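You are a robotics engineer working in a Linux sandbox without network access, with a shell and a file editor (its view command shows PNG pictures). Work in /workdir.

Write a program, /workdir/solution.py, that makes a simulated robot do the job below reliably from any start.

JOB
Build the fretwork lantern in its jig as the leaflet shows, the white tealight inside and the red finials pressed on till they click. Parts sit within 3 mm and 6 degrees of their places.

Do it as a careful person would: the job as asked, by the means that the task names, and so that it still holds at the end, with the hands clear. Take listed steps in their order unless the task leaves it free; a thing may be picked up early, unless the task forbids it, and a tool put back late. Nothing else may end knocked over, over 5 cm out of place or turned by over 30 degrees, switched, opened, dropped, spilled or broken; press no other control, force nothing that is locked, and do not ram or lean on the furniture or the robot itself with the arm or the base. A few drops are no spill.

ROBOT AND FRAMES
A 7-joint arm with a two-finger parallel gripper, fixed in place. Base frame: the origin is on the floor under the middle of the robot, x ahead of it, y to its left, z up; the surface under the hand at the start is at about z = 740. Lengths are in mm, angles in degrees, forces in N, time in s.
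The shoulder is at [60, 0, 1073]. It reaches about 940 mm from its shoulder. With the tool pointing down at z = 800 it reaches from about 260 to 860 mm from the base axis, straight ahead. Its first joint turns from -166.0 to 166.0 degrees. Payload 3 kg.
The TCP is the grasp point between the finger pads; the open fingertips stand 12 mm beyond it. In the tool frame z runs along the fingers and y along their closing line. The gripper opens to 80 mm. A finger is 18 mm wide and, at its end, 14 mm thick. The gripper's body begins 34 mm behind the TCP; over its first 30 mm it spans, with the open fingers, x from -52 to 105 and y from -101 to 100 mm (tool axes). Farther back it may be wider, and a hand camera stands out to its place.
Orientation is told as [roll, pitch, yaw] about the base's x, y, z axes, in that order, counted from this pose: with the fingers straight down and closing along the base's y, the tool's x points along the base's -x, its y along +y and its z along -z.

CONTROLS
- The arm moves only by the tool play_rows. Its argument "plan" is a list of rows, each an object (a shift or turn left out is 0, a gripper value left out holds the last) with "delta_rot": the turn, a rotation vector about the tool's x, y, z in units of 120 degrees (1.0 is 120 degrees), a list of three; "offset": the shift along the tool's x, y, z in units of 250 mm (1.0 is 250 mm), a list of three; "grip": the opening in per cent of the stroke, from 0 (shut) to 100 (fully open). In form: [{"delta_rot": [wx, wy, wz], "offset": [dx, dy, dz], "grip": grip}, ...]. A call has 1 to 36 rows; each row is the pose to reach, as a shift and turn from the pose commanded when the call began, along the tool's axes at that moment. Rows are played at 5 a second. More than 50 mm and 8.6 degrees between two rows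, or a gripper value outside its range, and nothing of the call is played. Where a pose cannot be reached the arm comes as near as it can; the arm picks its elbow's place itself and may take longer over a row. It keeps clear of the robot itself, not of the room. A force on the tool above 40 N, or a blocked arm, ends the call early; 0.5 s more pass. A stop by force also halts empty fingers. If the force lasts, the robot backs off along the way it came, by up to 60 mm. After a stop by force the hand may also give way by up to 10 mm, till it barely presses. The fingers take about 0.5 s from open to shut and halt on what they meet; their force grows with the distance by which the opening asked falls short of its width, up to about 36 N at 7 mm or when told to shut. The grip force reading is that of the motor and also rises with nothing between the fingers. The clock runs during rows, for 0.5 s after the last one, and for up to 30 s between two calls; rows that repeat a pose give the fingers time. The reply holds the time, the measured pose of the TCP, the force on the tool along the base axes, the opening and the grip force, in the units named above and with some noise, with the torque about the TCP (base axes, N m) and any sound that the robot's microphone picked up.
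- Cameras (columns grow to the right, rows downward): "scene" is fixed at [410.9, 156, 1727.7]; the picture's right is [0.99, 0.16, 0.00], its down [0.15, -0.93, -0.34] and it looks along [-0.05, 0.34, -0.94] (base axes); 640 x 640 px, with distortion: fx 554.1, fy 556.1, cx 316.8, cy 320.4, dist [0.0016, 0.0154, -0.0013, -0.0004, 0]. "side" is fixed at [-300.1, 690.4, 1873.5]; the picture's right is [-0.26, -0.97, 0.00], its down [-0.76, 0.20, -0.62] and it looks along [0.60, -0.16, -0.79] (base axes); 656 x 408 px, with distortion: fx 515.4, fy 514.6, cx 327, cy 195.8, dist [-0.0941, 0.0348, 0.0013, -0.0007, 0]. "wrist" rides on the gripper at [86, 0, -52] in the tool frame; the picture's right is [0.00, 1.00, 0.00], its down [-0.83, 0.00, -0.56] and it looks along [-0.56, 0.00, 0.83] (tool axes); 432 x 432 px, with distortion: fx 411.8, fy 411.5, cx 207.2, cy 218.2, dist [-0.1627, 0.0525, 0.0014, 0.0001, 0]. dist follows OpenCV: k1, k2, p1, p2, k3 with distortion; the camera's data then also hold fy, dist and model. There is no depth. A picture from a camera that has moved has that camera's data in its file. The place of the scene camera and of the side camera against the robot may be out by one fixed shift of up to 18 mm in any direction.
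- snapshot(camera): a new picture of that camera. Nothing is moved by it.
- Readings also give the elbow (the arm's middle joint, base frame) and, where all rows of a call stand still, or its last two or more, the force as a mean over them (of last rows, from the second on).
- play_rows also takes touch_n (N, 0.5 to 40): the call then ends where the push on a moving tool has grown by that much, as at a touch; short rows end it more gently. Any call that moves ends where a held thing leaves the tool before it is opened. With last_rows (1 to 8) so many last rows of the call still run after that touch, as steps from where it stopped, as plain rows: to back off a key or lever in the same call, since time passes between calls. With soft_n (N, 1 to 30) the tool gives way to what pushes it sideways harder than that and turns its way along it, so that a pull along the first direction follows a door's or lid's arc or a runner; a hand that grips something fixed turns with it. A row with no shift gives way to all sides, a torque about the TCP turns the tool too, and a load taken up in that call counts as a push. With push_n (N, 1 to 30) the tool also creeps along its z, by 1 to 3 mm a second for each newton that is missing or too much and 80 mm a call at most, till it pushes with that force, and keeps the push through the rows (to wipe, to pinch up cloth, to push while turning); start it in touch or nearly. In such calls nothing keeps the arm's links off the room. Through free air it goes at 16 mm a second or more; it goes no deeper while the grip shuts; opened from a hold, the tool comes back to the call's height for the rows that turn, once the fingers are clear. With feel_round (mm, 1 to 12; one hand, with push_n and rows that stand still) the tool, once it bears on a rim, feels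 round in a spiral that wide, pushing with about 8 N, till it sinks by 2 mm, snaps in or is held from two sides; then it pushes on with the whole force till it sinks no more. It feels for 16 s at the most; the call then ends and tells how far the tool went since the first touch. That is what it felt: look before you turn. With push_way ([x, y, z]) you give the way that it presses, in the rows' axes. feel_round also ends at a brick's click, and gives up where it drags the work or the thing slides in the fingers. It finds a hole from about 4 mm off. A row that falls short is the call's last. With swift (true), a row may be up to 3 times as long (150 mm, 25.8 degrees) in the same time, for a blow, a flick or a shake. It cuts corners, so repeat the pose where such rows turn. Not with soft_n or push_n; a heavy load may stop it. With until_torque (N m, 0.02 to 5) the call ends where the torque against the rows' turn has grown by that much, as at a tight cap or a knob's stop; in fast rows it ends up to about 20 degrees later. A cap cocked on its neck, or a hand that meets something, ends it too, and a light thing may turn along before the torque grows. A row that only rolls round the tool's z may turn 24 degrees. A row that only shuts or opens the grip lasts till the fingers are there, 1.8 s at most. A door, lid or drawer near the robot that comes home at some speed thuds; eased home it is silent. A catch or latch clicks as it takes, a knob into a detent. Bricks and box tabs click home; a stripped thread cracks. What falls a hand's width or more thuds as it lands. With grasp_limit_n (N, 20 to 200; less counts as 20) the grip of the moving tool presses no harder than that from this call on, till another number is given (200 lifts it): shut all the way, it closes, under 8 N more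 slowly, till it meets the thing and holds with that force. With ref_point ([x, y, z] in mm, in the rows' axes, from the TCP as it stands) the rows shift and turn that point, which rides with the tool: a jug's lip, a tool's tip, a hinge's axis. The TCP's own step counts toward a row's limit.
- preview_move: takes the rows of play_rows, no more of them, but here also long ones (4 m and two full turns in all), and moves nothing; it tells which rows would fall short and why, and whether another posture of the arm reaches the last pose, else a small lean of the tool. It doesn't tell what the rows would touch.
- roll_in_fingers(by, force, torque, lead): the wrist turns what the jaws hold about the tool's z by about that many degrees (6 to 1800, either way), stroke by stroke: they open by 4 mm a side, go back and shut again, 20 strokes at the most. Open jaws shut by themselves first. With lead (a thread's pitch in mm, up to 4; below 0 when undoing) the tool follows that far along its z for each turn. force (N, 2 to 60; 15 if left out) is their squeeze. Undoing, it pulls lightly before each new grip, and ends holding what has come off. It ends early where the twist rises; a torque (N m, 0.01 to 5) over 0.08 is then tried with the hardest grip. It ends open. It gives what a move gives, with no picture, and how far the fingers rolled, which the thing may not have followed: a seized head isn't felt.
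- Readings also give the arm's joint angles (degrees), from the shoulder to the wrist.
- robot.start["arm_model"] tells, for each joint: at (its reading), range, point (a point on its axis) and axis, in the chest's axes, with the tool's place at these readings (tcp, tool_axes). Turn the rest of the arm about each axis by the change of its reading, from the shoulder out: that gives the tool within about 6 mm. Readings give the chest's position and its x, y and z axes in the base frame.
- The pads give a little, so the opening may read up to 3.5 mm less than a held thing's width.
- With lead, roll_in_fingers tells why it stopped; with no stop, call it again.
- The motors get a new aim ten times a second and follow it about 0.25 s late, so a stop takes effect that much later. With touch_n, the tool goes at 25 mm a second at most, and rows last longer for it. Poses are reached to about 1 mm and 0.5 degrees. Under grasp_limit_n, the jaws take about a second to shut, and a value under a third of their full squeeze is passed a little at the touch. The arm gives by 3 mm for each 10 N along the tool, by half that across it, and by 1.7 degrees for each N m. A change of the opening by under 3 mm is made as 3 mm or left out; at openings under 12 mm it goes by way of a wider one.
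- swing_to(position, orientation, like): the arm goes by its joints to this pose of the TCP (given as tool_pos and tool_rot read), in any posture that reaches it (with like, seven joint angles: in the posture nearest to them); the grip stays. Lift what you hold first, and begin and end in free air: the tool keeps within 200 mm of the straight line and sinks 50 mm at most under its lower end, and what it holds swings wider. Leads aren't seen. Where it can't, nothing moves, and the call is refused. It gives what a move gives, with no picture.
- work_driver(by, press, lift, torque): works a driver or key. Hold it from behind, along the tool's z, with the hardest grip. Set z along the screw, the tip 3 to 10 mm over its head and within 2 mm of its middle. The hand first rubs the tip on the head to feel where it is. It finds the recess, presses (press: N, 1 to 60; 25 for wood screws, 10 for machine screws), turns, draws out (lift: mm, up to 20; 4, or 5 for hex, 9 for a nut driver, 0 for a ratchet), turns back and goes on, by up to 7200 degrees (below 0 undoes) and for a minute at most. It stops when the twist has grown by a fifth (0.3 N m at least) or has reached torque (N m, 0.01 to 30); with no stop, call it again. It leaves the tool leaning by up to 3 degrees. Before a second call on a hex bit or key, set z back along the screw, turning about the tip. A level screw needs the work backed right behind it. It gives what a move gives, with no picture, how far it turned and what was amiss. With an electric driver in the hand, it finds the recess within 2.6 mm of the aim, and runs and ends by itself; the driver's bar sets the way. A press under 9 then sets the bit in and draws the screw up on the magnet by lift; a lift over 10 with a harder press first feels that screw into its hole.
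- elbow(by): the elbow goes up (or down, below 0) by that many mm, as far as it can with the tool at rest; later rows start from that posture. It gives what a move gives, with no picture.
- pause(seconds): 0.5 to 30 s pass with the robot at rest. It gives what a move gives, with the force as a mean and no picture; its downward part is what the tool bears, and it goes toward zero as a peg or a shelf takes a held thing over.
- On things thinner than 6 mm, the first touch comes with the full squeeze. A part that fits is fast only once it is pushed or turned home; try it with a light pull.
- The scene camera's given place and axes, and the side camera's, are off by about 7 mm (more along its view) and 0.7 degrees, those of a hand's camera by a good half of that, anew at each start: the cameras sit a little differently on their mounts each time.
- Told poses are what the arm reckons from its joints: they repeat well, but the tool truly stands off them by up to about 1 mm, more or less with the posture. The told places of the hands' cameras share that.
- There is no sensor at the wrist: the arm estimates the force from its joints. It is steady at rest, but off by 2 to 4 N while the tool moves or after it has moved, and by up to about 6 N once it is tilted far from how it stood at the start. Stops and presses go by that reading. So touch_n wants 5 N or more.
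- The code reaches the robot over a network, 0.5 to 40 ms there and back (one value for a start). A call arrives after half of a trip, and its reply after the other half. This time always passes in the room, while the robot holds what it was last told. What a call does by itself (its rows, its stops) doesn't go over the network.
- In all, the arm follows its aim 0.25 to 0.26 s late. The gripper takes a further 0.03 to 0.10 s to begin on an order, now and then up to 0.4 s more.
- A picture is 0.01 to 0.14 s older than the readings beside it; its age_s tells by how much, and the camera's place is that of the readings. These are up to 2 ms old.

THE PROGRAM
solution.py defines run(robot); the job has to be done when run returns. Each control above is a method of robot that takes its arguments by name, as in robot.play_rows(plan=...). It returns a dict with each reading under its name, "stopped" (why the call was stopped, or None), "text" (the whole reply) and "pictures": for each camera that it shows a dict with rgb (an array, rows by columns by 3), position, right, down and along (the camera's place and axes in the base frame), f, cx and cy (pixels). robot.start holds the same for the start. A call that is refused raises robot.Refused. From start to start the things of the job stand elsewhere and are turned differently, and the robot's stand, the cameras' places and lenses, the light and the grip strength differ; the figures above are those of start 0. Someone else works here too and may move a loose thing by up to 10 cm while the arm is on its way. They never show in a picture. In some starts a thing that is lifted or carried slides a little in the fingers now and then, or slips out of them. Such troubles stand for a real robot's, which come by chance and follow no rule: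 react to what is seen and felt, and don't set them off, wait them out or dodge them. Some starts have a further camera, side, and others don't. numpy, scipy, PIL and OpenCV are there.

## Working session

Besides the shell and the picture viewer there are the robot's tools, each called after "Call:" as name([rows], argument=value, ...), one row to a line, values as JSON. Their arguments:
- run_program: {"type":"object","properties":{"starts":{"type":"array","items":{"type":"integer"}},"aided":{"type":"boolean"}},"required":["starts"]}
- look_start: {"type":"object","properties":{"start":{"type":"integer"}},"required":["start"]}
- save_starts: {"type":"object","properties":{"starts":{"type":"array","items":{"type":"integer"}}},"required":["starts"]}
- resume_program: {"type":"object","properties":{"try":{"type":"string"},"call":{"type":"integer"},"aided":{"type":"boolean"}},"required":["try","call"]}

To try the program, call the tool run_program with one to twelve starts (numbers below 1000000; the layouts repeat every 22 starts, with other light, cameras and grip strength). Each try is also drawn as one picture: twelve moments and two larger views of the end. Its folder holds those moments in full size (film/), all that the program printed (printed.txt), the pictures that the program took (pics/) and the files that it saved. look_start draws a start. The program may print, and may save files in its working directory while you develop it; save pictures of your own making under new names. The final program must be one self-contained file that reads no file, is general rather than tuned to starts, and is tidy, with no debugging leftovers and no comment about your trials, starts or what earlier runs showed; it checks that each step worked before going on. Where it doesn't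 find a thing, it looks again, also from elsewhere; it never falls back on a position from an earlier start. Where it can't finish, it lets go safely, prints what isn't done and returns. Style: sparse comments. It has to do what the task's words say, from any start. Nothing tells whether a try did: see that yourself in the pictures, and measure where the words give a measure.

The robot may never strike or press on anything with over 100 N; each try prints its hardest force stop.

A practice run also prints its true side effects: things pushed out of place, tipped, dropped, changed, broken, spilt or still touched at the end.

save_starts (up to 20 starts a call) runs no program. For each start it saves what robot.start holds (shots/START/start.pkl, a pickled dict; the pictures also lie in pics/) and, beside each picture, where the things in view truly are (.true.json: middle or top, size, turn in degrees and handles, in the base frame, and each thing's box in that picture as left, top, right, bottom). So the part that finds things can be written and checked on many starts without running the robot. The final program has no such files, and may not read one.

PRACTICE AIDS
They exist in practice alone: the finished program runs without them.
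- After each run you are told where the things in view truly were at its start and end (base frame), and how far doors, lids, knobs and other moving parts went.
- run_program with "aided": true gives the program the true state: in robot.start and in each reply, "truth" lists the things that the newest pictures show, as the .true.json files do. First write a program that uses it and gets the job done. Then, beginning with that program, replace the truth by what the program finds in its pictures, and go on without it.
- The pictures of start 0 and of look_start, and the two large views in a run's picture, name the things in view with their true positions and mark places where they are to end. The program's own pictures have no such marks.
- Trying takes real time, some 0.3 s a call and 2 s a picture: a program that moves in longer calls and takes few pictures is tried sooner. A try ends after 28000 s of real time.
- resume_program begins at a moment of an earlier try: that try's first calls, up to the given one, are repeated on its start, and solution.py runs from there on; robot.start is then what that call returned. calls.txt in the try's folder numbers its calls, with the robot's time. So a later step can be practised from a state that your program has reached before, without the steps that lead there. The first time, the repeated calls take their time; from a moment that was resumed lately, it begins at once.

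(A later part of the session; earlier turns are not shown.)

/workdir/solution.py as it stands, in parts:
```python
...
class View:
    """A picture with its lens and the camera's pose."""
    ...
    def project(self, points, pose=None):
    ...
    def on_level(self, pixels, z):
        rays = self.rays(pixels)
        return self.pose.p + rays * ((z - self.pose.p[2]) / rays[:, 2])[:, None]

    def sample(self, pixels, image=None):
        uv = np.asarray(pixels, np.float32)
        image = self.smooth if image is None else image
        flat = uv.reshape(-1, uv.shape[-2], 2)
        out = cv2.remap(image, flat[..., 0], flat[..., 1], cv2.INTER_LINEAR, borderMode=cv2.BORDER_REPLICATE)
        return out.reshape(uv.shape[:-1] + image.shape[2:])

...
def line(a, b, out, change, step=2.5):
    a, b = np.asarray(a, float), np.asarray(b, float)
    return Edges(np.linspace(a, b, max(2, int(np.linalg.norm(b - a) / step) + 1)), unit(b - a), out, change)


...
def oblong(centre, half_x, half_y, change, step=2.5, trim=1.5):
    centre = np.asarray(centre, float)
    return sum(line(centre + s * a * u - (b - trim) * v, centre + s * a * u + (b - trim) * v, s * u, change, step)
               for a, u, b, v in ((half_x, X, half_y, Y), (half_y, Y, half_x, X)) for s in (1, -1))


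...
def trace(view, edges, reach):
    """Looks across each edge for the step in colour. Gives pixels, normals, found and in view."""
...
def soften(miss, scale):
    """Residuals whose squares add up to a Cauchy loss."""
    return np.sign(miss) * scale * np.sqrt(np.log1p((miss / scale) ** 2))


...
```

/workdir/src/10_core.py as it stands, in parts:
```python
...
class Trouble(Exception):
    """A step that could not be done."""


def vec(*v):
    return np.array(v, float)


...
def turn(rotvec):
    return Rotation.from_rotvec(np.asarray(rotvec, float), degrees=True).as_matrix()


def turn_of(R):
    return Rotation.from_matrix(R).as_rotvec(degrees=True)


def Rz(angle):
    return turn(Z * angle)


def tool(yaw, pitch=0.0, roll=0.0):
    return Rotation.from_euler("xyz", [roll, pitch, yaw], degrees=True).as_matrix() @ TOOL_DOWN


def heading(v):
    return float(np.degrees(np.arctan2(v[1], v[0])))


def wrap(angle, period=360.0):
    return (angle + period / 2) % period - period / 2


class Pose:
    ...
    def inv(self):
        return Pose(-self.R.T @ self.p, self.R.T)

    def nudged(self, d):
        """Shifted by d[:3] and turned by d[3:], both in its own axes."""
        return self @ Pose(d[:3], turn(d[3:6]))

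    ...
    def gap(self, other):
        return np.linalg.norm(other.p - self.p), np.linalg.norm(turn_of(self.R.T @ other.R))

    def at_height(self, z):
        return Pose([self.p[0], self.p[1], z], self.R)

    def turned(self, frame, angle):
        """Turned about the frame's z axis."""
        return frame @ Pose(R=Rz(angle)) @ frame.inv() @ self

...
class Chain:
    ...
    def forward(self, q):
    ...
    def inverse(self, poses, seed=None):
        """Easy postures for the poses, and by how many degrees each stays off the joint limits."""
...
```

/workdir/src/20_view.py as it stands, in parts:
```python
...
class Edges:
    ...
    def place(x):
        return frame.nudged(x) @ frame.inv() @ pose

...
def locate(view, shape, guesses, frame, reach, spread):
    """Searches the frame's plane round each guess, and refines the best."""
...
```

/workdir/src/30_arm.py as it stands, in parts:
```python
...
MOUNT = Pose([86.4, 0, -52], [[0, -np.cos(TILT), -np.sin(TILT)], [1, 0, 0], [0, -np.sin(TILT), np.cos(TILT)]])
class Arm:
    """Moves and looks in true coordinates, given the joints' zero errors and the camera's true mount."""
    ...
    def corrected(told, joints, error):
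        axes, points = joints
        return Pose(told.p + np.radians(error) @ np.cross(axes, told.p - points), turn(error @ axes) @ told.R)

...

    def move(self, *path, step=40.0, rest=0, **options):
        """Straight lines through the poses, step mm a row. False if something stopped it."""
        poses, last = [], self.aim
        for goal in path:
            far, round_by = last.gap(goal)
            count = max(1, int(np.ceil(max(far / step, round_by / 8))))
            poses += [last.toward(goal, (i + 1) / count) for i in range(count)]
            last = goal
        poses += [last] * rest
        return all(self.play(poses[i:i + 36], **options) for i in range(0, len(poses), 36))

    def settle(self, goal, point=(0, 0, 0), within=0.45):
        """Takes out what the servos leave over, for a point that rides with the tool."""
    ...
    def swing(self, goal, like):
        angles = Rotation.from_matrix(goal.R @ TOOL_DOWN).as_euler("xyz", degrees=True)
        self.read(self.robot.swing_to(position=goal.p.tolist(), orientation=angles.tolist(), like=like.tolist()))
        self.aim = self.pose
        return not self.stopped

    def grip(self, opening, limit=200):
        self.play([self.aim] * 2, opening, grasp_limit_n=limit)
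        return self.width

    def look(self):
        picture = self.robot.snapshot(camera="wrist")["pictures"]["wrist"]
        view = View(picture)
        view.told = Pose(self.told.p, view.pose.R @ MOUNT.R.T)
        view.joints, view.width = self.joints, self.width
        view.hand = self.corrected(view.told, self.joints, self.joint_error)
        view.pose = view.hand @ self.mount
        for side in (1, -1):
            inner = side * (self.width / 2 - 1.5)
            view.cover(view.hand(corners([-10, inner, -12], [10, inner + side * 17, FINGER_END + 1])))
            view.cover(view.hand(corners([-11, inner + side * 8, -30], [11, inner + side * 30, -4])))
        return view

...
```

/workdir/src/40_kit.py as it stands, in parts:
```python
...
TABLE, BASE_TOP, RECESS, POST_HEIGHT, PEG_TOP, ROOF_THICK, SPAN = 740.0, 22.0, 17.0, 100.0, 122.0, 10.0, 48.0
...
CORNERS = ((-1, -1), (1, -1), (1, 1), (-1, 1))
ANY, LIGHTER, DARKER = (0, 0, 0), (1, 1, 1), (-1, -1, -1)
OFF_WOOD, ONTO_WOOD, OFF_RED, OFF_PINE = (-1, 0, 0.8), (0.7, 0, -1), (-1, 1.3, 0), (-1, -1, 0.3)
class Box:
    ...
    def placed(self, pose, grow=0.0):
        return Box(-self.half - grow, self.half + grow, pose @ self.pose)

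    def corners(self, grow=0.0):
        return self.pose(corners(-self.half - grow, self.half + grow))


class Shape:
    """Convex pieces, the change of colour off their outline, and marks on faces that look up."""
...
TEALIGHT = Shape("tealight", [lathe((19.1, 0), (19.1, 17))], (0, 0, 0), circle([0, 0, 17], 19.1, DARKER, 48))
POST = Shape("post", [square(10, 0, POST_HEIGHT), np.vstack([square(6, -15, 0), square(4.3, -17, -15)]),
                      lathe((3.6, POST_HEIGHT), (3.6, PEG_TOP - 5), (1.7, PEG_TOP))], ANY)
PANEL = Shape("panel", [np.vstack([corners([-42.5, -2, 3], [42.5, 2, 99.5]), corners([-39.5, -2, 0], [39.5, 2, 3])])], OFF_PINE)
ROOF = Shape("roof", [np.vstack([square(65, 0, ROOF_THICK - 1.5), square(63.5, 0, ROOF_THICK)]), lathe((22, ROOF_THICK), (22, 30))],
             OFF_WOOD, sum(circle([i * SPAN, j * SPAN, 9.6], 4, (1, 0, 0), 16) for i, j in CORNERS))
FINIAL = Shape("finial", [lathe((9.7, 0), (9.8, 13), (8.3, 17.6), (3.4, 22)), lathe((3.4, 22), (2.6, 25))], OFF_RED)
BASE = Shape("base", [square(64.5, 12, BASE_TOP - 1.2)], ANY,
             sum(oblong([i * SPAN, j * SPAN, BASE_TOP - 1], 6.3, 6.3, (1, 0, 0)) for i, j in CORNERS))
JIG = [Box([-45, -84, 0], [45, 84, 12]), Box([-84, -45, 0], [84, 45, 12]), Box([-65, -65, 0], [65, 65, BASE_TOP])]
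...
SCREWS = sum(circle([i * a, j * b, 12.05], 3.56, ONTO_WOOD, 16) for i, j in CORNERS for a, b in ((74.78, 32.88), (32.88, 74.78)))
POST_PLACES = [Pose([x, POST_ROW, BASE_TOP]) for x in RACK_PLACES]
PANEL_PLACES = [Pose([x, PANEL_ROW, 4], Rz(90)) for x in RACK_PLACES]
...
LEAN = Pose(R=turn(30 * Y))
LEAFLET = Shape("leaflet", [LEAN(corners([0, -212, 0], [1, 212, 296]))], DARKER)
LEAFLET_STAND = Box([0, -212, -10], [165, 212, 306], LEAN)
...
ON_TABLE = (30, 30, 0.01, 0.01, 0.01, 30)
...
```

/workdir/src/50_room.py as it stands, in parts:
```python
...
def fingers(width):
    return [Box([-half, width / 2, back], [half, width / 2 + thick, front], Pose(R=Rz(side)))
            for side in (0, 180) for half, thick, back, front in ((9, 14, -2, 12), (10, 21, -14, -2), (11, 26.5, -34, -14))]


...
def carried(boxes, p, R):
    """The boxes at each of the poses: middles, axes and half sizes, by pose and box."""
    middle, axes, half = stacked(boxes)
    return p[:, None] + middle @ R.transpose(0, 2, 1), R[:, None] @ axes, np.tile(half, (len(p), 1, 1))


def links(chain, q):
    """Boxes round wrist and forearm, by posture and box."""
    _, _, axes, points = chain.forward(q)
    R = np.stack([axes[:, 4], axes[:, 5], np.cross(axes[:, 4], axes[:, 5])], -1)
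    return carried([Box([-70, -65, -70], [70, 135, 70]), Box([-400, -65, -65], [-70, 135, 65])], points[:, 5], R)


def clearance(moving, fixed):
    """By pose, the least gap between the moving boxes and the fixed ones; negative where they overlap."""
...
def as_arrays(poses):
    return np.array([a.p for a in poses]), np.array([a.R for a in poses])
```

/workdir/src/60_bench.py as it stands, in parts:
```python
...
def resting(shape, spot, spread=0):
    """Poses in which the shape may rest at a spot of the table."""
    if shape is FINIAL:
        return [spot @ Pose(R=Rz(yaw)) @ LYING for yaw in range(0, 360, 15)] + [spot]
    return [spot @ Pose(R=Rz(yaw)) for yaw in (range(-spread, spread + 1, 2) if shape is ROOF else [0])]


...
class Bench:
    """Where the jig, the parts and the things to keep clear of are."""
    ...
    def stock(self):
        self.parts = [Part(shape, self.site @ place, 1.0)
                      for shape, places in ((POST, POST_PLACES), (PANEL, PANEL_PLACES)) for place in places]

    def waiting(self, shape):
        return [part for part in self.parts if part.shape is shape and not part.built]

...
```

View /workdir/w/a.png

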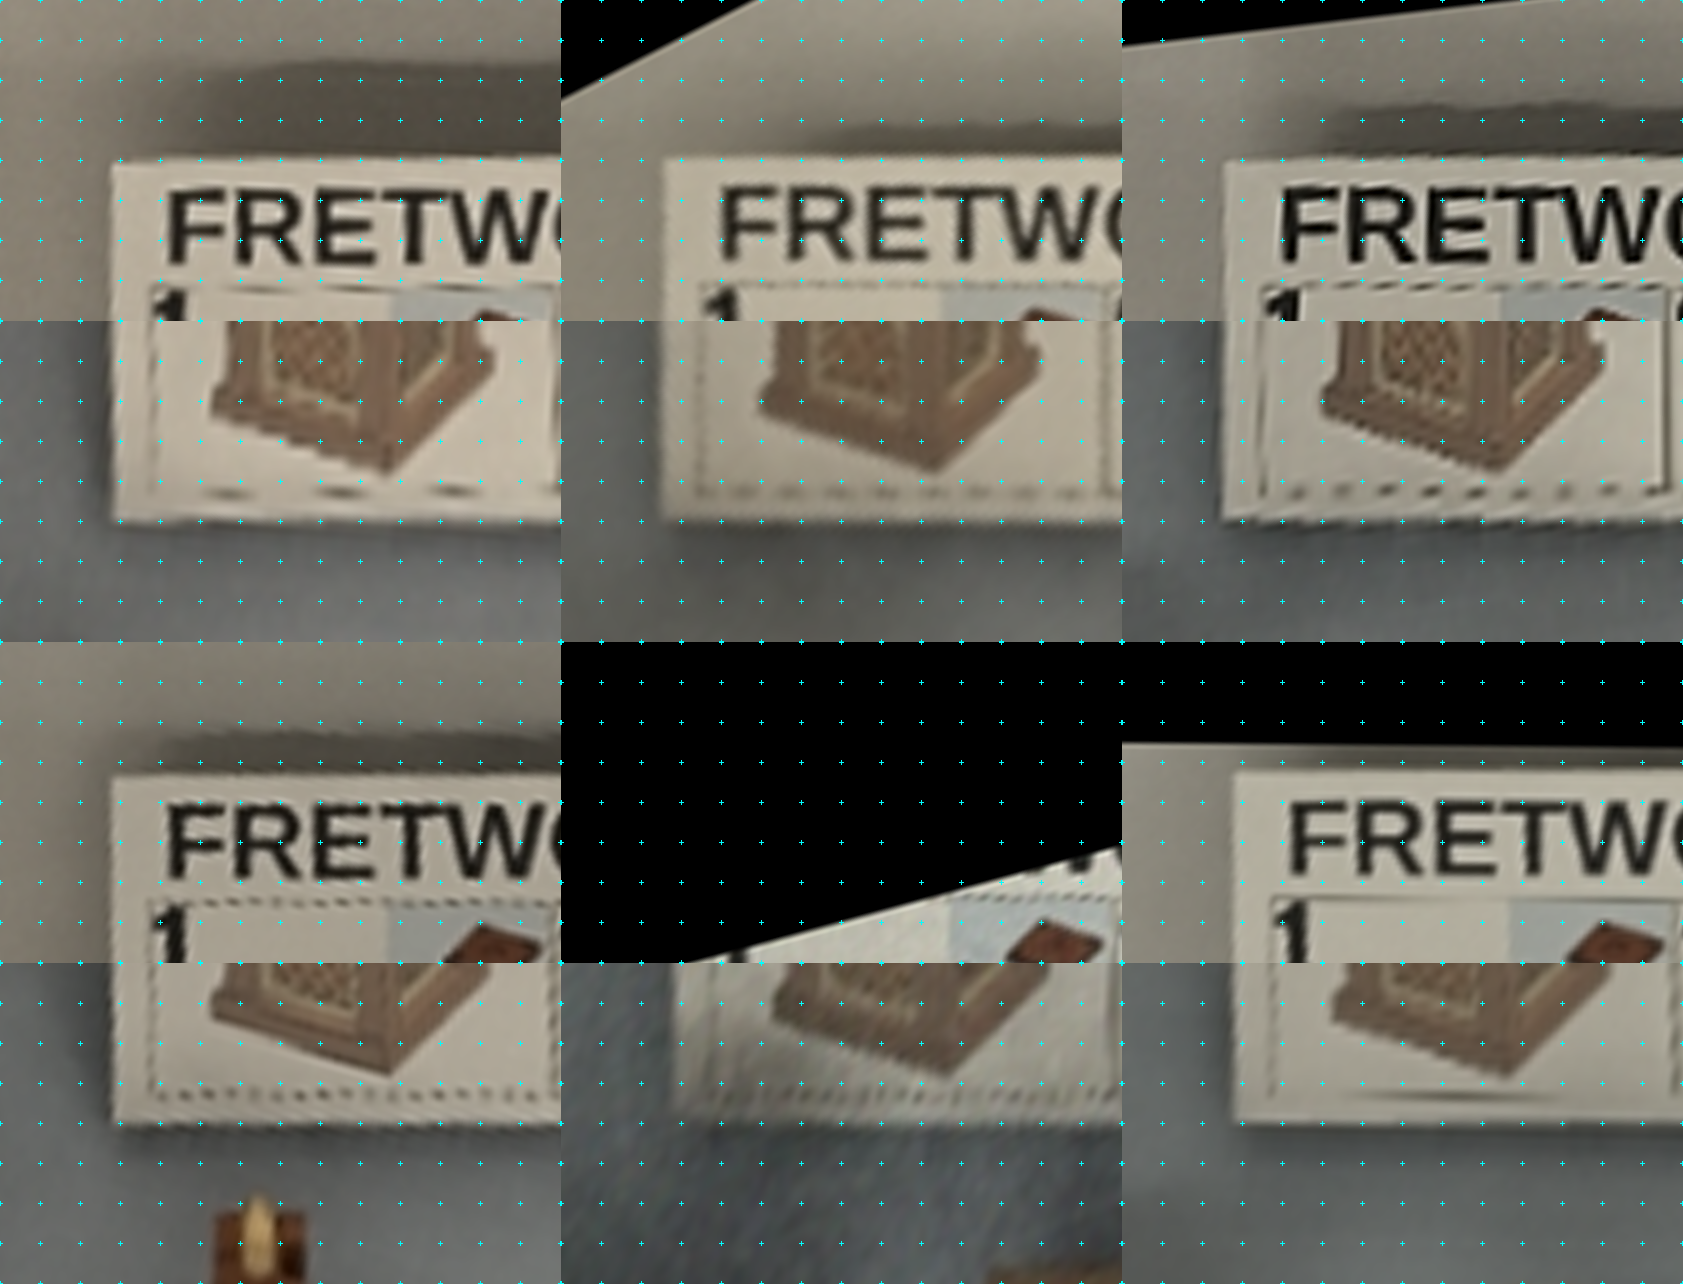

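```bash
cd /workdir && sed -i 's/\[1, 212, 296\]/[1, 212, 305]/' src/40_kit.py && cat > src/70_hand.py <<'E'


# ---------------------------------------------------------------- finding the way

class Mover:
    """Takes the hand from place to place, clear of what the bench knows."""

    def __init__(self, robot):
        self.arm, self.bench = Arm(robot), None
        self.held, self.hold = None, None
        scene = View(robot.start["pictures"]["scene"])
        self.bearing = heading(scene.on_level(scene.centre, TABLE)[0])

    def table_top(self):
        return Box([-1500, -1500, -100], [1500, 1500, 0], Pose([0, 0, self.bench.table if self.bench else TABLE]))

    def judge(self, poses, width, obstacles):
        """Postures for the poses, and what each costs: more in a tight spot, infinite where it can't be taken."""
        p, R = as_arrays(poses)
        tips = clearance(carried(fingers(width), p, R), obstacles)
        body = clearance(carried(BODY, p, R), obstacles + [self.table_top()])
        q, cost = np.zeros((len(p), 7)), np.full(len(p), np.inf)
        free = np.flatnonzero((tips > 0.8) & (body > 2.5))
        if len(free):
            q[free], spare = self.arm.chain.inverse([poses[i] for i in free])
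            wrist = clearance(links(self.arm.chain, q[free]), obstacles + [self.table_top()])
            tight = sum(weight * np.clip(want - got, 0, None) for weight, want, got in (
                (0.4, 25, spare), (1.5, 5, tips[free]), (0.7, 14, body[free]), (0.3, 30, wrist)))
            cost[free] = np.where((spare > 4) & (wrist > 5), tight, np.inf)
        return q, cost

    def way_is_clear(self, path, obstacles):
        p, R = self.arm.chain.forward(path)[:2]
        boxes = BODY + fingers(self.arm.width) + ([box.placed(self.hold) for box in self.held.shape.boxes] if self.held else [])
        return min(clearance(carried(boxes, p, R), obstacles).min(), clearance(links(self.arm.chain, path), obstacles).min()) > 20

    def travel(self, goal, like=None, detour=True):
        """Straight up, across by the joints at the lowest height that is clear, and straight down."""
        arm = self.arm
        like = arm.chain.inverse([goal])[0][0] if like is None else like
        obstacles = [self.table_top()] + (self.bench.obstacles(self.held) if self.bench else [])
        for level in min(arm.pose.p[2], goal.p[2]) + np.arange(0, 330, 20):
            ends = [pose.at_height(max(level, pose.p[2])) for pose in (arm.pose, goal)]
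            (first, last), spare = arm.chain.inverse(ends, [arm.q, like])
            if spare.min() > -0.5 and self.way_is_clear(np.linspace(first, last, 60), obstacles):
                break
        else:
            if not detour:
                raise Trouble("there is no clear way")
            self.travel(Pose(Rz(self.bearing) @ vec(480, 0, TABLE + 300), tool(self.bearing)), detour=False)
            return self.travel(goal, like, detour=False)
        clear = level <= arm.pose.p[2] or arm.move(ends[0])
        for q in np.linspace(first, last, 2 + int(np.abs(last - first)[:6].max() // 70))[1:]:
            p, R = arm.chain.forward(q)[:2]
            clear = clear and arm.swing(Pose(p[0], R[0]), q)
        if not (clear and arm.move(ends[1], goal)):
            raise Mishap("the hand met something on its way")

    def go_to_best(self, poses, costs, width):
        q, cost = self.judge(poses, width, self.bench.obstacles(self.held))
        cost = cost + costs + 0.01 * np.abs(q - self.arm.q).sum(1)
        if np.isfinite(cost.min()):
            self.travel(poses[cost.argmin()], q[cost.argmin()])
        return np.isfinite(cost.min())

    def view_of(self, point, distance, pitches=(34, 20, 0, -20), yaws=range(0, 360, 30)):
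        """Looks at the point, if it can be done, at the first of the pitches that comes easily."""
        camera = (MOUNT @ Pose([0, 0, distance])).inv()
        poses = [Pose(point, tool(self.bench.site.yaw + yaw, pitch) @ MOUNT.R) @ camera for pitch in pitches for yaw in yaws]
        if self.go_to_best(poses, 3.0 * np.repeat(range(len(pitches)), len(yaws)), self.arm.width):
            return self.arm.look()

    def stand_aside(self, side=1):
        bearing = self.bearing + 58 * side
        if not self.bench:
            self.arm.move(self.arm.pose.at_height(max(self.arm.pose.p[2], TABLE + 320)))
        self.travel(Pose(Rz(bearing) @ vec(450, 0, TABLE + 320), tool(bearing)))

    def calibrate(self):
        """Finds the jig, the camera's mount and the joints' zero errors from views of the jig and the fingers."""
        arm, bench, views = self.arm, self.bench, []
        for yaw, pitch, distance, opening in ((0, 20, 340, 60), (0, -10, 240, 50), (-90, 0, 240, 10), (-60, 40, 220, 40),
                                              (30, 35, 220, 20), (90, 0, 240, 30), (120, 40, 220, 60), (180, 10, 250, 14),
                                              (170, 45, 220, 45)):
            arm.grip(opening)
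            view = self.view_of(bench.site([0, 0, 15]), distance, [pitch], [yaw - 20, yaw, yaw + 20])
            if view:
                view.hidden[:] = 0
                share, view.site = locate(view, BASE_IN_JIG, [bench.site], bench.site, 14 if views else 45, (30, 30, 8, 0.5, 0.5, 3))
                if share > 0.4:
                    views.append(view)
                    bench.site = Pose(view.site.p, Rz(view.site.yaw)).at_height(TABLE)
        if len(views) < 5:
            raise Trouble("the hand's camera does not find the jig")
        arm.mount, arm.joint_error, bench.site, bench.base = adjust(views, bench.site)
        arm.read(arm.reply)
        arm.aim = arm.pose


def pad_edges(width):
    """The edges of the dark pads in the tool's frame."""
    return sum(line([9, s * (width / 2 + 9.45), -2], [9, s * (width / 2 + 9.4), 8.5], s * Y, LIGHTER, 1.0)
               + line([9, s * (width / 2 + 3), 9.5], [9, s * (width / 2 + 7.5), 9.5], Z, LIGHTER, 1.0) for s in (1, -1))


def adjust(views, site):
    """The mount, joint errors, jig and base that explain all views best."""
    spread = np.r_[[5] * 3, [0.5] * 3, [0.15] * 6, 20, 20, 3, 3, 1, 1, 1]

    def model(x):
        jig = site.nudged([*x[12:15], 0, 0, x[15]])
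        return MOUNT.nudged(x[:6]), np.r_[0, x[6:12]], jig, jig.nudged([*x[16:18], 0, 0, 0, x[18]])

    def frames(x):
        mount, error, jig, base = model(x)
        hands = [Arm.corrected(view.told, view.joints, error) for view in views]
        return [(hand @ mount, (jig, base, hand)) for hand in hands]

    def misses(x):
        return np.concatenate([((view.project(places[k](at), camera) - found) * n).sum(1)
                               for view, (camera, places), marks in zip(views, frames(x), traced) for k, at, found, n in marks])

    x = np.zeros(len(spread))
    for stage, reach in enumerate((2.5, 6, 3, 1.5)):
        traced = []
        for view, (camera, places) in zip(views, frames(x)):
            if stage:
                view.pose = camera
            traced.append([])
            for k, edges in enumerate((SCREWS, BASE_MARKS, pad_edges(view.width))[:3 if stage else 2]):
                found, n, ok, _ = trace(view, edges.placed(places[k] if stage else view.site), reach if k == 2 else min(reach, 2.5))
                traced[-1].append((k, edges.at[ok], found[ok], n[ok]))
        x = least_squares(lambda x: np.r_[soften(misses(x), 4 if stage == 0 else reach / 4), 1.5 * x / spread], x, method="lm").x
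    return model(x)
E
python3 - <<'E'
p='/workdir/src/10_core.py'; s=open(p).read()
s=s.replace('''    """A step that could not be done."""
''','''    """A step that could not be done."""


class Mishap(Trouble):
    """Something went wrong that a fresh look may put right."""
''')
open(p,'w').write(s)
p='/workdir/src/40_kit.py'; s=open(p).read()
a=s.index('BASE = Shape'); b=s.index('JIG = [')
s=s[:a]+'\n'+s[b:]
s=s.replace('POST_PLACES = [','''BASE_MARKS = sum(oblong([i * SPAN, j * SPAN, BASE_TOP - 1], 6.3, 6.3, (1, 0, 0)) for i, j in CORNERS)
BASE_IN_JIG = Shape("base", [box.corners() for box in JIG], OFF_WOOD, SCREWS + BASE_MARKS)
POST_PLACES = [''',1)
open(p,'w').write(s)
E
cat > src/80_job.py <<'E'


# ---------------------------------------------------------------- grasps

class Grasp:
    """A pose of the tool, the opening to come with, the width to expect, and a cost."""

    def __init__(self, pose, width, play, cost):
        self.pose, self.width, self.opening, self.cost = pose, width, width + 2 * play, cost


def over(point, yaw, pitch, floor):
    """The tool straight over the point, with the lowest corner of its fingers at the floor's height."""
    tilt = np.radians(pitch)
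    return Pose([point[0], point[1], floor + 12 * np.cos(tilt) + 9 * abs(np.sin(tilt))], tool(yaw, pitch))


def grasps(part):
    pose, middle = part.pose, part.middle
    if part.shape is TEALIGHT:
        return [Grasp(over(middle, pose.yaw + yaw, pitch, pose.p[2] + 7), 38, 6, 0.2 * abs(pitch))
                for yaw in range(0, 360, 20) for pitch in (0, 15, 30, -15, -28)]
    if part.shape is POST:
        return [Grasp(over(pose.p, pose.yaw + yaw, 0, pose.p[2] + POST_HEIGHT - 18), 20, 5, 0) for yaw in (0, 90, 180, 270)]
    if part.shape is PANEL:
        return [Grasp(over(pose.p, pose.yaw + yaw, 0, pose.p[2] + 82), 4, 7, 0) for yaw in (0, 180)]
    if part.shape is ROOF:
        return [Grasp(over(middle, pose.yaw + yaw, pitch, pose.p[2] + ROOF_THICK + 2.5), 44, 6, 0.4 * abs(pitch))
                for yaw in (45, 135, 225, 315) for pitch in (0, 15, -15, 28)]
    if pose.R[2, 2] > 0.9:
        return [Grasp(over(pose.p, yaw, pitch, pose.p[2] + 1.3), 19.5, 4, 0.1 * abs(pitch + 25))
                for yaw in range(0, 360, 20) for pitch in (-25, 0, 20)]
    return [Grasp(over(pose([0, 0, 11]), heading(pose.R[:, 2]) + yaw, pitch, pose.p[2] - 8.5), 19.5, 5, 0.2 * abs(pitch - 40))
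            for yaw in (0,) for pitch in (32, 40, 45)]


def loose_grasps(part):
    """Any way to take a finial that is good enough to lay it down elsewhere."""
    axis, floor = heading(part.pose.R[:, 2]), part.middle[2] - 8.5
    if part.pose.R[2, 2] > 0.9:
        return grasps(part)
    found = []
    for yaw in range(0, 360, 15):
        skew = abs(wrap(yaw, 180))
        width, centre = np.interp(skew, (0, 30, 45, 90), (19.5, 24, 25.5, 25)), np.interp(skew, (0, 90), (9, 12.5))
        cost = np.interp(skew, (0, 15, 45, 75, 90), (0, 4, 25, 16, 8))
        found += [Grasp(over(part.pose([0, 0, centre]), axis + yaw, pitch, floor), width, 4, cost + 0.15 * abs(pitch))
                  for pitch in (0, 15, 30, 42, -15, -28)]
    return found


# ---------------------------------------------------------------- the job

class Builder(Mover):

    def survey(self):
        self.stand_aside()
        self.bench.survey(self.arm.overview())

    def begin(self):
        self.stand_aside()
        view = self.arm.overview()
        self.bench = Bench(view)
        self.bench.stock()
        self.bench.survey(view)
        self.calibrate()
        self.bench.stock()
        self.survey()

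    def spot(self, part, view):
        """Takes the part's pose afresh from a close view."""
        spot = Pose(part.middle).at_height(self.bench.table)
        if part.shape is FINIAL:
            guesses = resting(FINIAL, spot)
        else:
            guesses = [part.pose.turned(spot, yaw) for yaw in ((-3, 0, 3) if part.shape is ROOF else [0])]
        racked = part.shape in (POST, PANEL)
        spread = np.multiply(ON_TABLE, (1, 1, 1, 1, 1, 0 if part.shape is TEALIGHT else 0.1 if racked else 1)) + 0.01
        share, pose = locate(view, part.shape, guesses, Pose(part.middle), 3 if racked else 12, spread)
        note("spot", part, share, pose)
        if share < (0.3 if racked else 0.55):
            raise Mishap(f"the {part.shape.name} is not where it was")
        part.pose, part.slack = pose, 0.5

    def choose(self, part, options, goals):
        """The easiest grasp that also serves for one of the goals. Gives it with its posture, the goal, and that posture."""
        obstacles = self.bench.obstacles(part)
        q, cost = self.judge([grasp.pose for grasp in options], max(grasp.opening for grasp in options), obstacles)
        cost += [grasp.cost for grasp in options] + 0.015 * np.abs(q - self.arm.q).sum(1)
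        pairs = [(i, goal) for i in np.argsort(cost)[:8] if np.isfinite(cost[i]) for goal in goals]
        if pairs:
            index = [i for i, _ in pairs]
            q_goal, total = self.judge([goal @ part.pose.inv() @ options[i].pose for i, goal in pairs], options[index[0]].opening, obstacles)
            total += cost[index] + 0.015 * np.abs(q_goal - q[index]).sum(1)
            best = total.argmin()
            if np.isfinite(total[best]):
                return options[index[best]], q[index[best]], pairs[best][1], q_goal[best]

    def pick(self, part, ways, goals):
        """Takes the part up. Gives the goal that suits the grasp and its posture, or None if there is no way."""
        arm, looked = self.arm, False
        rise = Z * (140 if part.shape is ROOF else 65)
        for _ in range(5):
            plan = self.choose(part, ways(part), goals)
            if not plan:
                return None
            grasp, q, goal, q_goal = plan
            if looked and np.all(np.less(arm.pose.gap(grasp.pose + rise), (20, 20))):
                break
            self.travel(grasp.pose + rise, q)
            arm.grip(max(grasp.opening, 44) if part.shape is FINIAL else grasp.opening)
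            self.spot(part, arm.look())
            looked = True
        else:
            raise Mishap(f"the {part.shape.name} does not stay put")
        arm.move(grasp.pose + rise, grip=grasp.opening)
        arm.settle(grasp.pose + rise, within=0.8)
        if not arm.move(grasp.pose, step=5, touch_n=7):
            raise Mishap(f"the fingers met something beside the {part.shape.name}")
        arm.settle(grasp.pose)
        self.hold = grasp.pose.inv() @ part.pose + grasp.pose.inv()(arm.pose.p) * vec(-1, 0, -1)
        width = arm.grip(0, 20 if part.shape is TEALIGHT else 200)
        note("grip", part, width, grasp)
        if not -(7 if part.shape is FINIAL else 3.5) < width - grasp.width < 3:
            raise Mishap(f"the {part.shape.name} is not between the fingers")
        self.held, self.gripped = part, width
        arm.move(grasp.pose + 40 * Z, step=15)
        return goal, q_goal

    def check_hold(self):
        """Makes sure that the part is still held, and sees how it sits in the fingers."""
        part, view = self.held, self.arm.look()
        if self.arm.width < 0.5 * self.gripped:
            raise Mishap(f"the {part.shape.name} slipped out of the fingers")
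        pads = view.hand @ Pose(R=turn(90 * X))
        pose = view.hand @ self.hold
        share, pose = locate(view, part.shape, [pose.turned(pads, angle) for angle in range(-6, 7, 2)], pads, 4, (3, 3, 0.2, 0.2, 0.2, 3))
        note("hold", part, share, view.hand.inv() @ pose)

    def lower(self, goal, depth, tip):
        """Lowers the held part by the depth into its place. Gives how far short of it the part stops."""
        arm = self.arm
        arm.move(goal + (depth + 3) * Z, step=20)
        arm.settle(goal + (depth + 3) * Z, tip)
        note("entry", self.held, arm.pose(tip) - (goal + (depth + 3) * Z)(tip))
        steps = ((max(depth - 7, 4), 2), (4, 5), (-1.5, 2))
        all(arm.move(goal + height * Z, step=step, touch_n=7) for height, step in steps)
        note("lowered", self.held, arm.pose.p - goal.p)
        return arm.pose.p[2] - goal.p[2]

    def release(self, play=5):
        arm, part = self.arm, self.held
        part.pose, self.held = arm.pose @ self.hold, None
        arm.grip(arm.width + 2 * play)
        arm.move(arm.pose + 65 * Z, step=20)

    def build_in(self, part, goals, depth, foot=0.0):
        """Takes the part to one of the goals, which it enters by the depth. False if there is no way to take it."""
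        plan = self.pick(part, grasps, goals)
        if not plan:
            return False
        goal, q = plan
        self.check_hold()
        self.travel(goal @ self.hold.inv() + (depth + 12) * Z, q)
        self.check_hold()
        short = self.lower(goal @ self.hold.inv(), depth, self.hold([0, 0, foot]))
        if short > 3:
            raise Trouble(f"the {part.shape.name} does not go in")
        self.release()
        part.pose, part.built = goal, True
        self.arm.look()
        return True

    def places(self, offset, yaws):
        return [self.bench.base @ Pose(offset, Rz(yaw)) for yaw in yaws]

    def set_tealight(self):
        part, = self.bench.waiting(TEALIGHT)
        self.build_in(part, self.places([0, 0, RECESS], range(0, 360, 30)), 5)

    def read_grooves(self, post):
        """Turns the post's pose so that its grooves face +x and +y."""
        view = self.view_of(post.pose([0, 0, POST_HEIGHT]), 160, [34])
        self.spot(post, view)
        spots = [[(Rz(yaw) @ vec(x, y, POST_HEIGHT)) for x in (7, 8.5) for y in ys] for ys in ((-2, 0, 2), (6, 7, 8)) for yaw in (0, 90, 180, 270)]
        rgb = np.log(view.sample(view.project(post.pose(spots))) + 4)
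        odd = np.abs((rgb[:4] - np.median(rgb[4:], axis=(0, 1))) @ np.array([[3, -3, 0], [0.3, 0.3, 0]]).T).sum(2).mean(1)
        note("grooves", post, odd)
        post.pose = post.pose @ Pose(R=Rz(90 * (odd + np.roll(odd, -1)).argmax()))

    def set_posts(self):
        posts = self.bench.waiting(POST)
        for post in posts:
            self.read_grooves(post)
        for post, k in zip(posts[::-1], (1, 0, 2, 3)):
            i, j = CORNERS[k]
            self.build_in(post, self.places([i * SPAN, j * SPAN, BASE_TOP], [90 * k]), 17, -17)

    def set_panels(self):
        for panel, yaw in zip(self.bench.waiting(PANEL)[::-1], (-90, 0, 180, 90)):
            self.build_in(panel, self.places(Rz(yaw) @ vec(SPAN, 0, BASE_TOP), [yaw + 90, yaw - 90]), POST_HEIGHT)

    def set_roof(self):
        self.survey()
        part, = self.bench.waiting(ROOF)
        self.build_in(part, self.places([0, 0, BASE_TOP + POST_HEIGHT], (0, 90, 180, 270)), PEG_TOP - POST_HEIGHT)

    def set_finials(self):
        self.survey()
        for i, j in CORNERS:
            goals = self.places([i * SPAN, j * SPAN, BASE_TOP + POST_HEIGHT + ROOF_THICK + 6], range(0, 360, 15))
            for part in self.bench.waiting(FINIAL):
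                if self.build_in(part, goals, 6):
                    self.press(part)
                    break

    def press(self, part):
        arm = self.arm
        arm.grip(0)
        top = part.pose([0, 0, 25 + 12 + 12])
        self.go_to_best([Pose(top, tool(self.bench.site.yaw + yaw)) for yaw in range(0, 360, 45)], 0, 0)
        arm.settle(arm.aim)
        start = arm.aim
        arm.move(start + -30 * Z, step=2, touch_n=6)
        note("touch", part)
        for _ in range(16):
            arm.move(arm.aim + -1.2 * Z, rest=1)
            note("press", part)
            if arm.force[2] > 30:
                break
        arm.move(start + 50 * Z)
        arm.look()


def run(robot):
    builder = Builder(robot)
    for step in (builder.begin, builder.set_tealight, builder.set_posts, builder.set_panels, builder.set_roof, builder.set_finials):
        step()
    builder.stand_aside()
E
python3 - <<'E'
p='/workdir/src/30_arm.py'; s=open(p).read()
s=s.replace("def move(self, *path, step=40.0, rest=0, **options):","def move(self, *path, step=40.0, rest=0, **options):")
open(p,'w').write(s)
E
cat > dev/debug.py <<'E'


# ---- dev only
import pickle, time, traceback
np.set_printoptions(suppress=True, precision=2, linewidth=220)
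LOG = []; B = [None]; T0 = time.time(); OUT = open('notes.txt', 'w')
def say(*a):
    print(*a, file=OUT, flush=True)
def _truth(part, near):
    t = [x for x in (LAST[0] or []) if part.shape.name in x['name']]
    return min(t, key=lambda x: np.linalg.norm(np.array(x['centre']) - near), default=None)
LAST = [None]
def rel(a, b):
    d = a.inv() @ b
    return np.r_[d.p, turn_of(d.R)]
def note(what, part=None, *a):
    b = B[0]; arm = b.arm; s = f"{arm.reply['clock']:6.1f} #{len(LOG)-1} {what} {part.shape.name if part else ''}"
    if LOG: LOG[-1].setdefault('notes', []).append((what, part.shape.name if part else None, [(x.p, x.R) if isinstance(x, Pose) else x for x in a if not isinstance(x, Grasp)], (part.pose.p, part.pose.R) if part else None))
    if what == 'spot':
        t = _truth(part, a[1](part.shape.middle))
        say(s, f'{a[0]:.2f}', 'moved', a[1].p - part.pose.p, np.round(part.pose.gap(a[1])[1], 1), 'site', b.bench.site.inv()(a[1].p), ('true', np.array(t['centre']) - a[1](part.shape.middle)) if t else '')
    elif what == 'hold':
        d = a[1] @ b.hold.inv(); t = _truth(part, arm.pose.p)
        say(s, f'{a[0]:.2f}', 'shift', d.p, turn_of(d.R), 'w', arm.width, ('true', arm.pose.inv()(t['centre']).round(1), t['tilt']) if t else '')
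    elif what == 'grip':
        say(s, a[0], 'F', arm.reply['grasp_force'], arm.force, 'err', rel(a[1].pose, arm.pose), 'rot', np.round(arm.reply['tool_rot']), 'q', arm.q.round())
    else:
        say(s, *a, 'z', round(arm.pose.p[2], 1), 'F', arm.force, arm.stopped or '')
_look, _over, _read = Arm.look, Arm.overview, Arm.read
def look(self):
    rep = self.robot.snapshot(camera='wrist'); LAST[0] = rep.get('truth')
    class R: snapshot = staticmethod(lambda camera: rep)
    robot, self.robot = self.robot, R
    try: v = _look(self)
    finally: self.robot = robot
    b = B[0]
    LOG.append(dict(pic=rep['pictures']['wrist'], truth=rep.get('truth'), cam=(v.pose.p, v.pose.R), hand=(v.hand.p, v.hand.R), told=(v.told.p, v.told.R), joints=v.joints, width=self.width, hidden=v.hidden.copy(),
                    held=b.held.shape.name if b.held else None, hold=(b.hold.p, b.hold.R) if b.held else None, clock=self.reply['clock']))
    return v
def overview(self, camera='scene'):
    rep = self.robot.snapshot(camera=camera); LAST[0] = rep.get('truth')
    LOG.append(dict(pic=rep['pictures'][camera], truth=rep.get('truth'), scene=True, clock=self.reply['clock']))
    return View(rep['pictures'][camera])
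KEYS = {'stopped', 'text', 'clock', 'tool_pos', 'tool_rot', 'contact_force', 'wrist_torque', 'width', 'grasp_force', 'joint angles', 'elbow', 'chest position', 'chest axes', 'pictures', 'arm_model', 'truth'}
def read(self, reply):
    _read(self, reply)
    extra = {k: v for k, v in reply.items() if k not in KEYS}
    if extra or (self.stopped and 'touch' not in str(self.stopped)): say(f"{reply['clock']:6.1f}    >>", self.stopped, extra, 'z', round(self.pose.p[2], 1), 'F', self.force, 'w', self.width)
Arm.look, Arm.overview, Arm.read = look, overview, read
_init, _cal = Mover.__init__, Mover.calibrate
def init(self, robot):
    B[0] = self; _init(self, robot)
def calibrate(self):
    _cal(self); say('mount', rel(MOUNT, self.arm.mount), 'je', self.arm.joint_error, 'site', self.bench.site.p, round(self.bench.site.yaw, 2), 'base', rel(self.bench.site, self.bench.base))
Mover.__init__, Mover.calibrate = init, calibrate
_run = run
def run(robot):
    try: _run(robot)
    except Exception: say(traceback.format_exc()); print(traceback.format_exc()[-600:])
    b = B[0]
    print('clock', b.arm.reply['clock'], 'real', round(time.time() - T0))
    pickle.dump(dict(log=LOG, site=(b.bench.site.p, b.bench.site.R) if b.bench else None, base=(b.bench.base.p, b.bench.base.R) if b.bench else None), open('log.pkl', 'wb'))
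E
cat > mk <<'E'
#!/bin/bash
cd /workdir
if [ "$1" = final ]; then cat src/*.py | grep -v '^ *note(' > solution.py; else cat src/*.py dev/debug.py "$@" > solution.py; fi
python3 -m pyflakes solution.py 2>/dev/null | head; python3 -c "import ast;ast.parse(open('solution.py').read())"; wc -l solution.py
E
chmod +x mk; ./mk
```

```text
1127 solution.py
```

Call:
run_program(starts=[1], aided=true)

```text
start 1: the program ran to its end; ended at 555 s after 490 calls; force stops 0; side effects: none; picture: runs/009_start1/film.png
truly, at the start (base frame, mm): white tealight middle [808.0, -306.0, 748.0], turned 159.0 degrees; lantern roof middle [690.0, -169.0, 755.0], turned -110.0 degrees; grooved post middle [581.0, 210.0, 815.0], turned -90.0 degrees; fretwork panel middle [581.0, 330.0, 794.0], turned -90.0 degrees; grooved post middle [637.0, 210.0, 815.0], turned 0.0 degrees; fretwork panel middle [637.0, 330.0, 794.0], turned -90.0 degrees; grooved post middle [693.0, 210.0, 815.0], turned 0.0 degrees; fretwork panel middle [693.0, 330.0, 794.0], turned -90.0 degrees; grooved post middle [749.0, 210.0, 815.0], turned -90.0 degrees; fretwork panel middle [749.0, 330.0, 794.0], turned -90.0 degrees; red finial middle [524.0, 137.0, 750.0], turned -105.0 degrees; red finial middle [475.0, 81.0, 750.0], turned 159.0 degrees; red finial middle [442.0, -27.0, 750.0], turned 1.0 degrees; red finial middle [527.0, -159.0, 750.0], turned 42.0 degrees; lantern base middle [665.0, 40.0, 751.0], turned -90.0 degrees
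truly, at the end (base frame, mm): white tealight middle [666.0, 40.0, 763.0], turned -166.0 degrees; lantern roof middle [666.0, 40.0, 877.0], turned -90.0 degrees; grooved post middle [618.0, 88.0, 815.0], turned -90.0 degrees; fretwork panel middle [666.0, 88.0, 812.0], turned -180.0 degrees; grooved post middle [714.0, 88.0, 814.0], turned -180.0 degrees; fretwork panel middle [618.0, 40.0, 812.0], turned -90.0 degrees; grooved post middle [618.0, -8.0, 814.0], turned 0.0 degrees; fretwork panel middle [714.0, 40.0, 812.0], turned -90.0 degrees; grooved post middle [714.0, -8.0, 815.0], turned 90.0 degrees; fretwork panel middle [666.0, -8.0, 812.0], turned -180.0 degrees; red finial middle [524.0, 137.0, 750.0], turned -105.0 degrees; red finial middle [618.0, -8.0, 885.0], turned -120.0 degrees; red finial middle [714.0, -8.0, 885.0], turned -74.0 degrees; red finial middle [618.0, 88.0, 885.0], turned 43.0 degrees
clock 554.9 real 389
```

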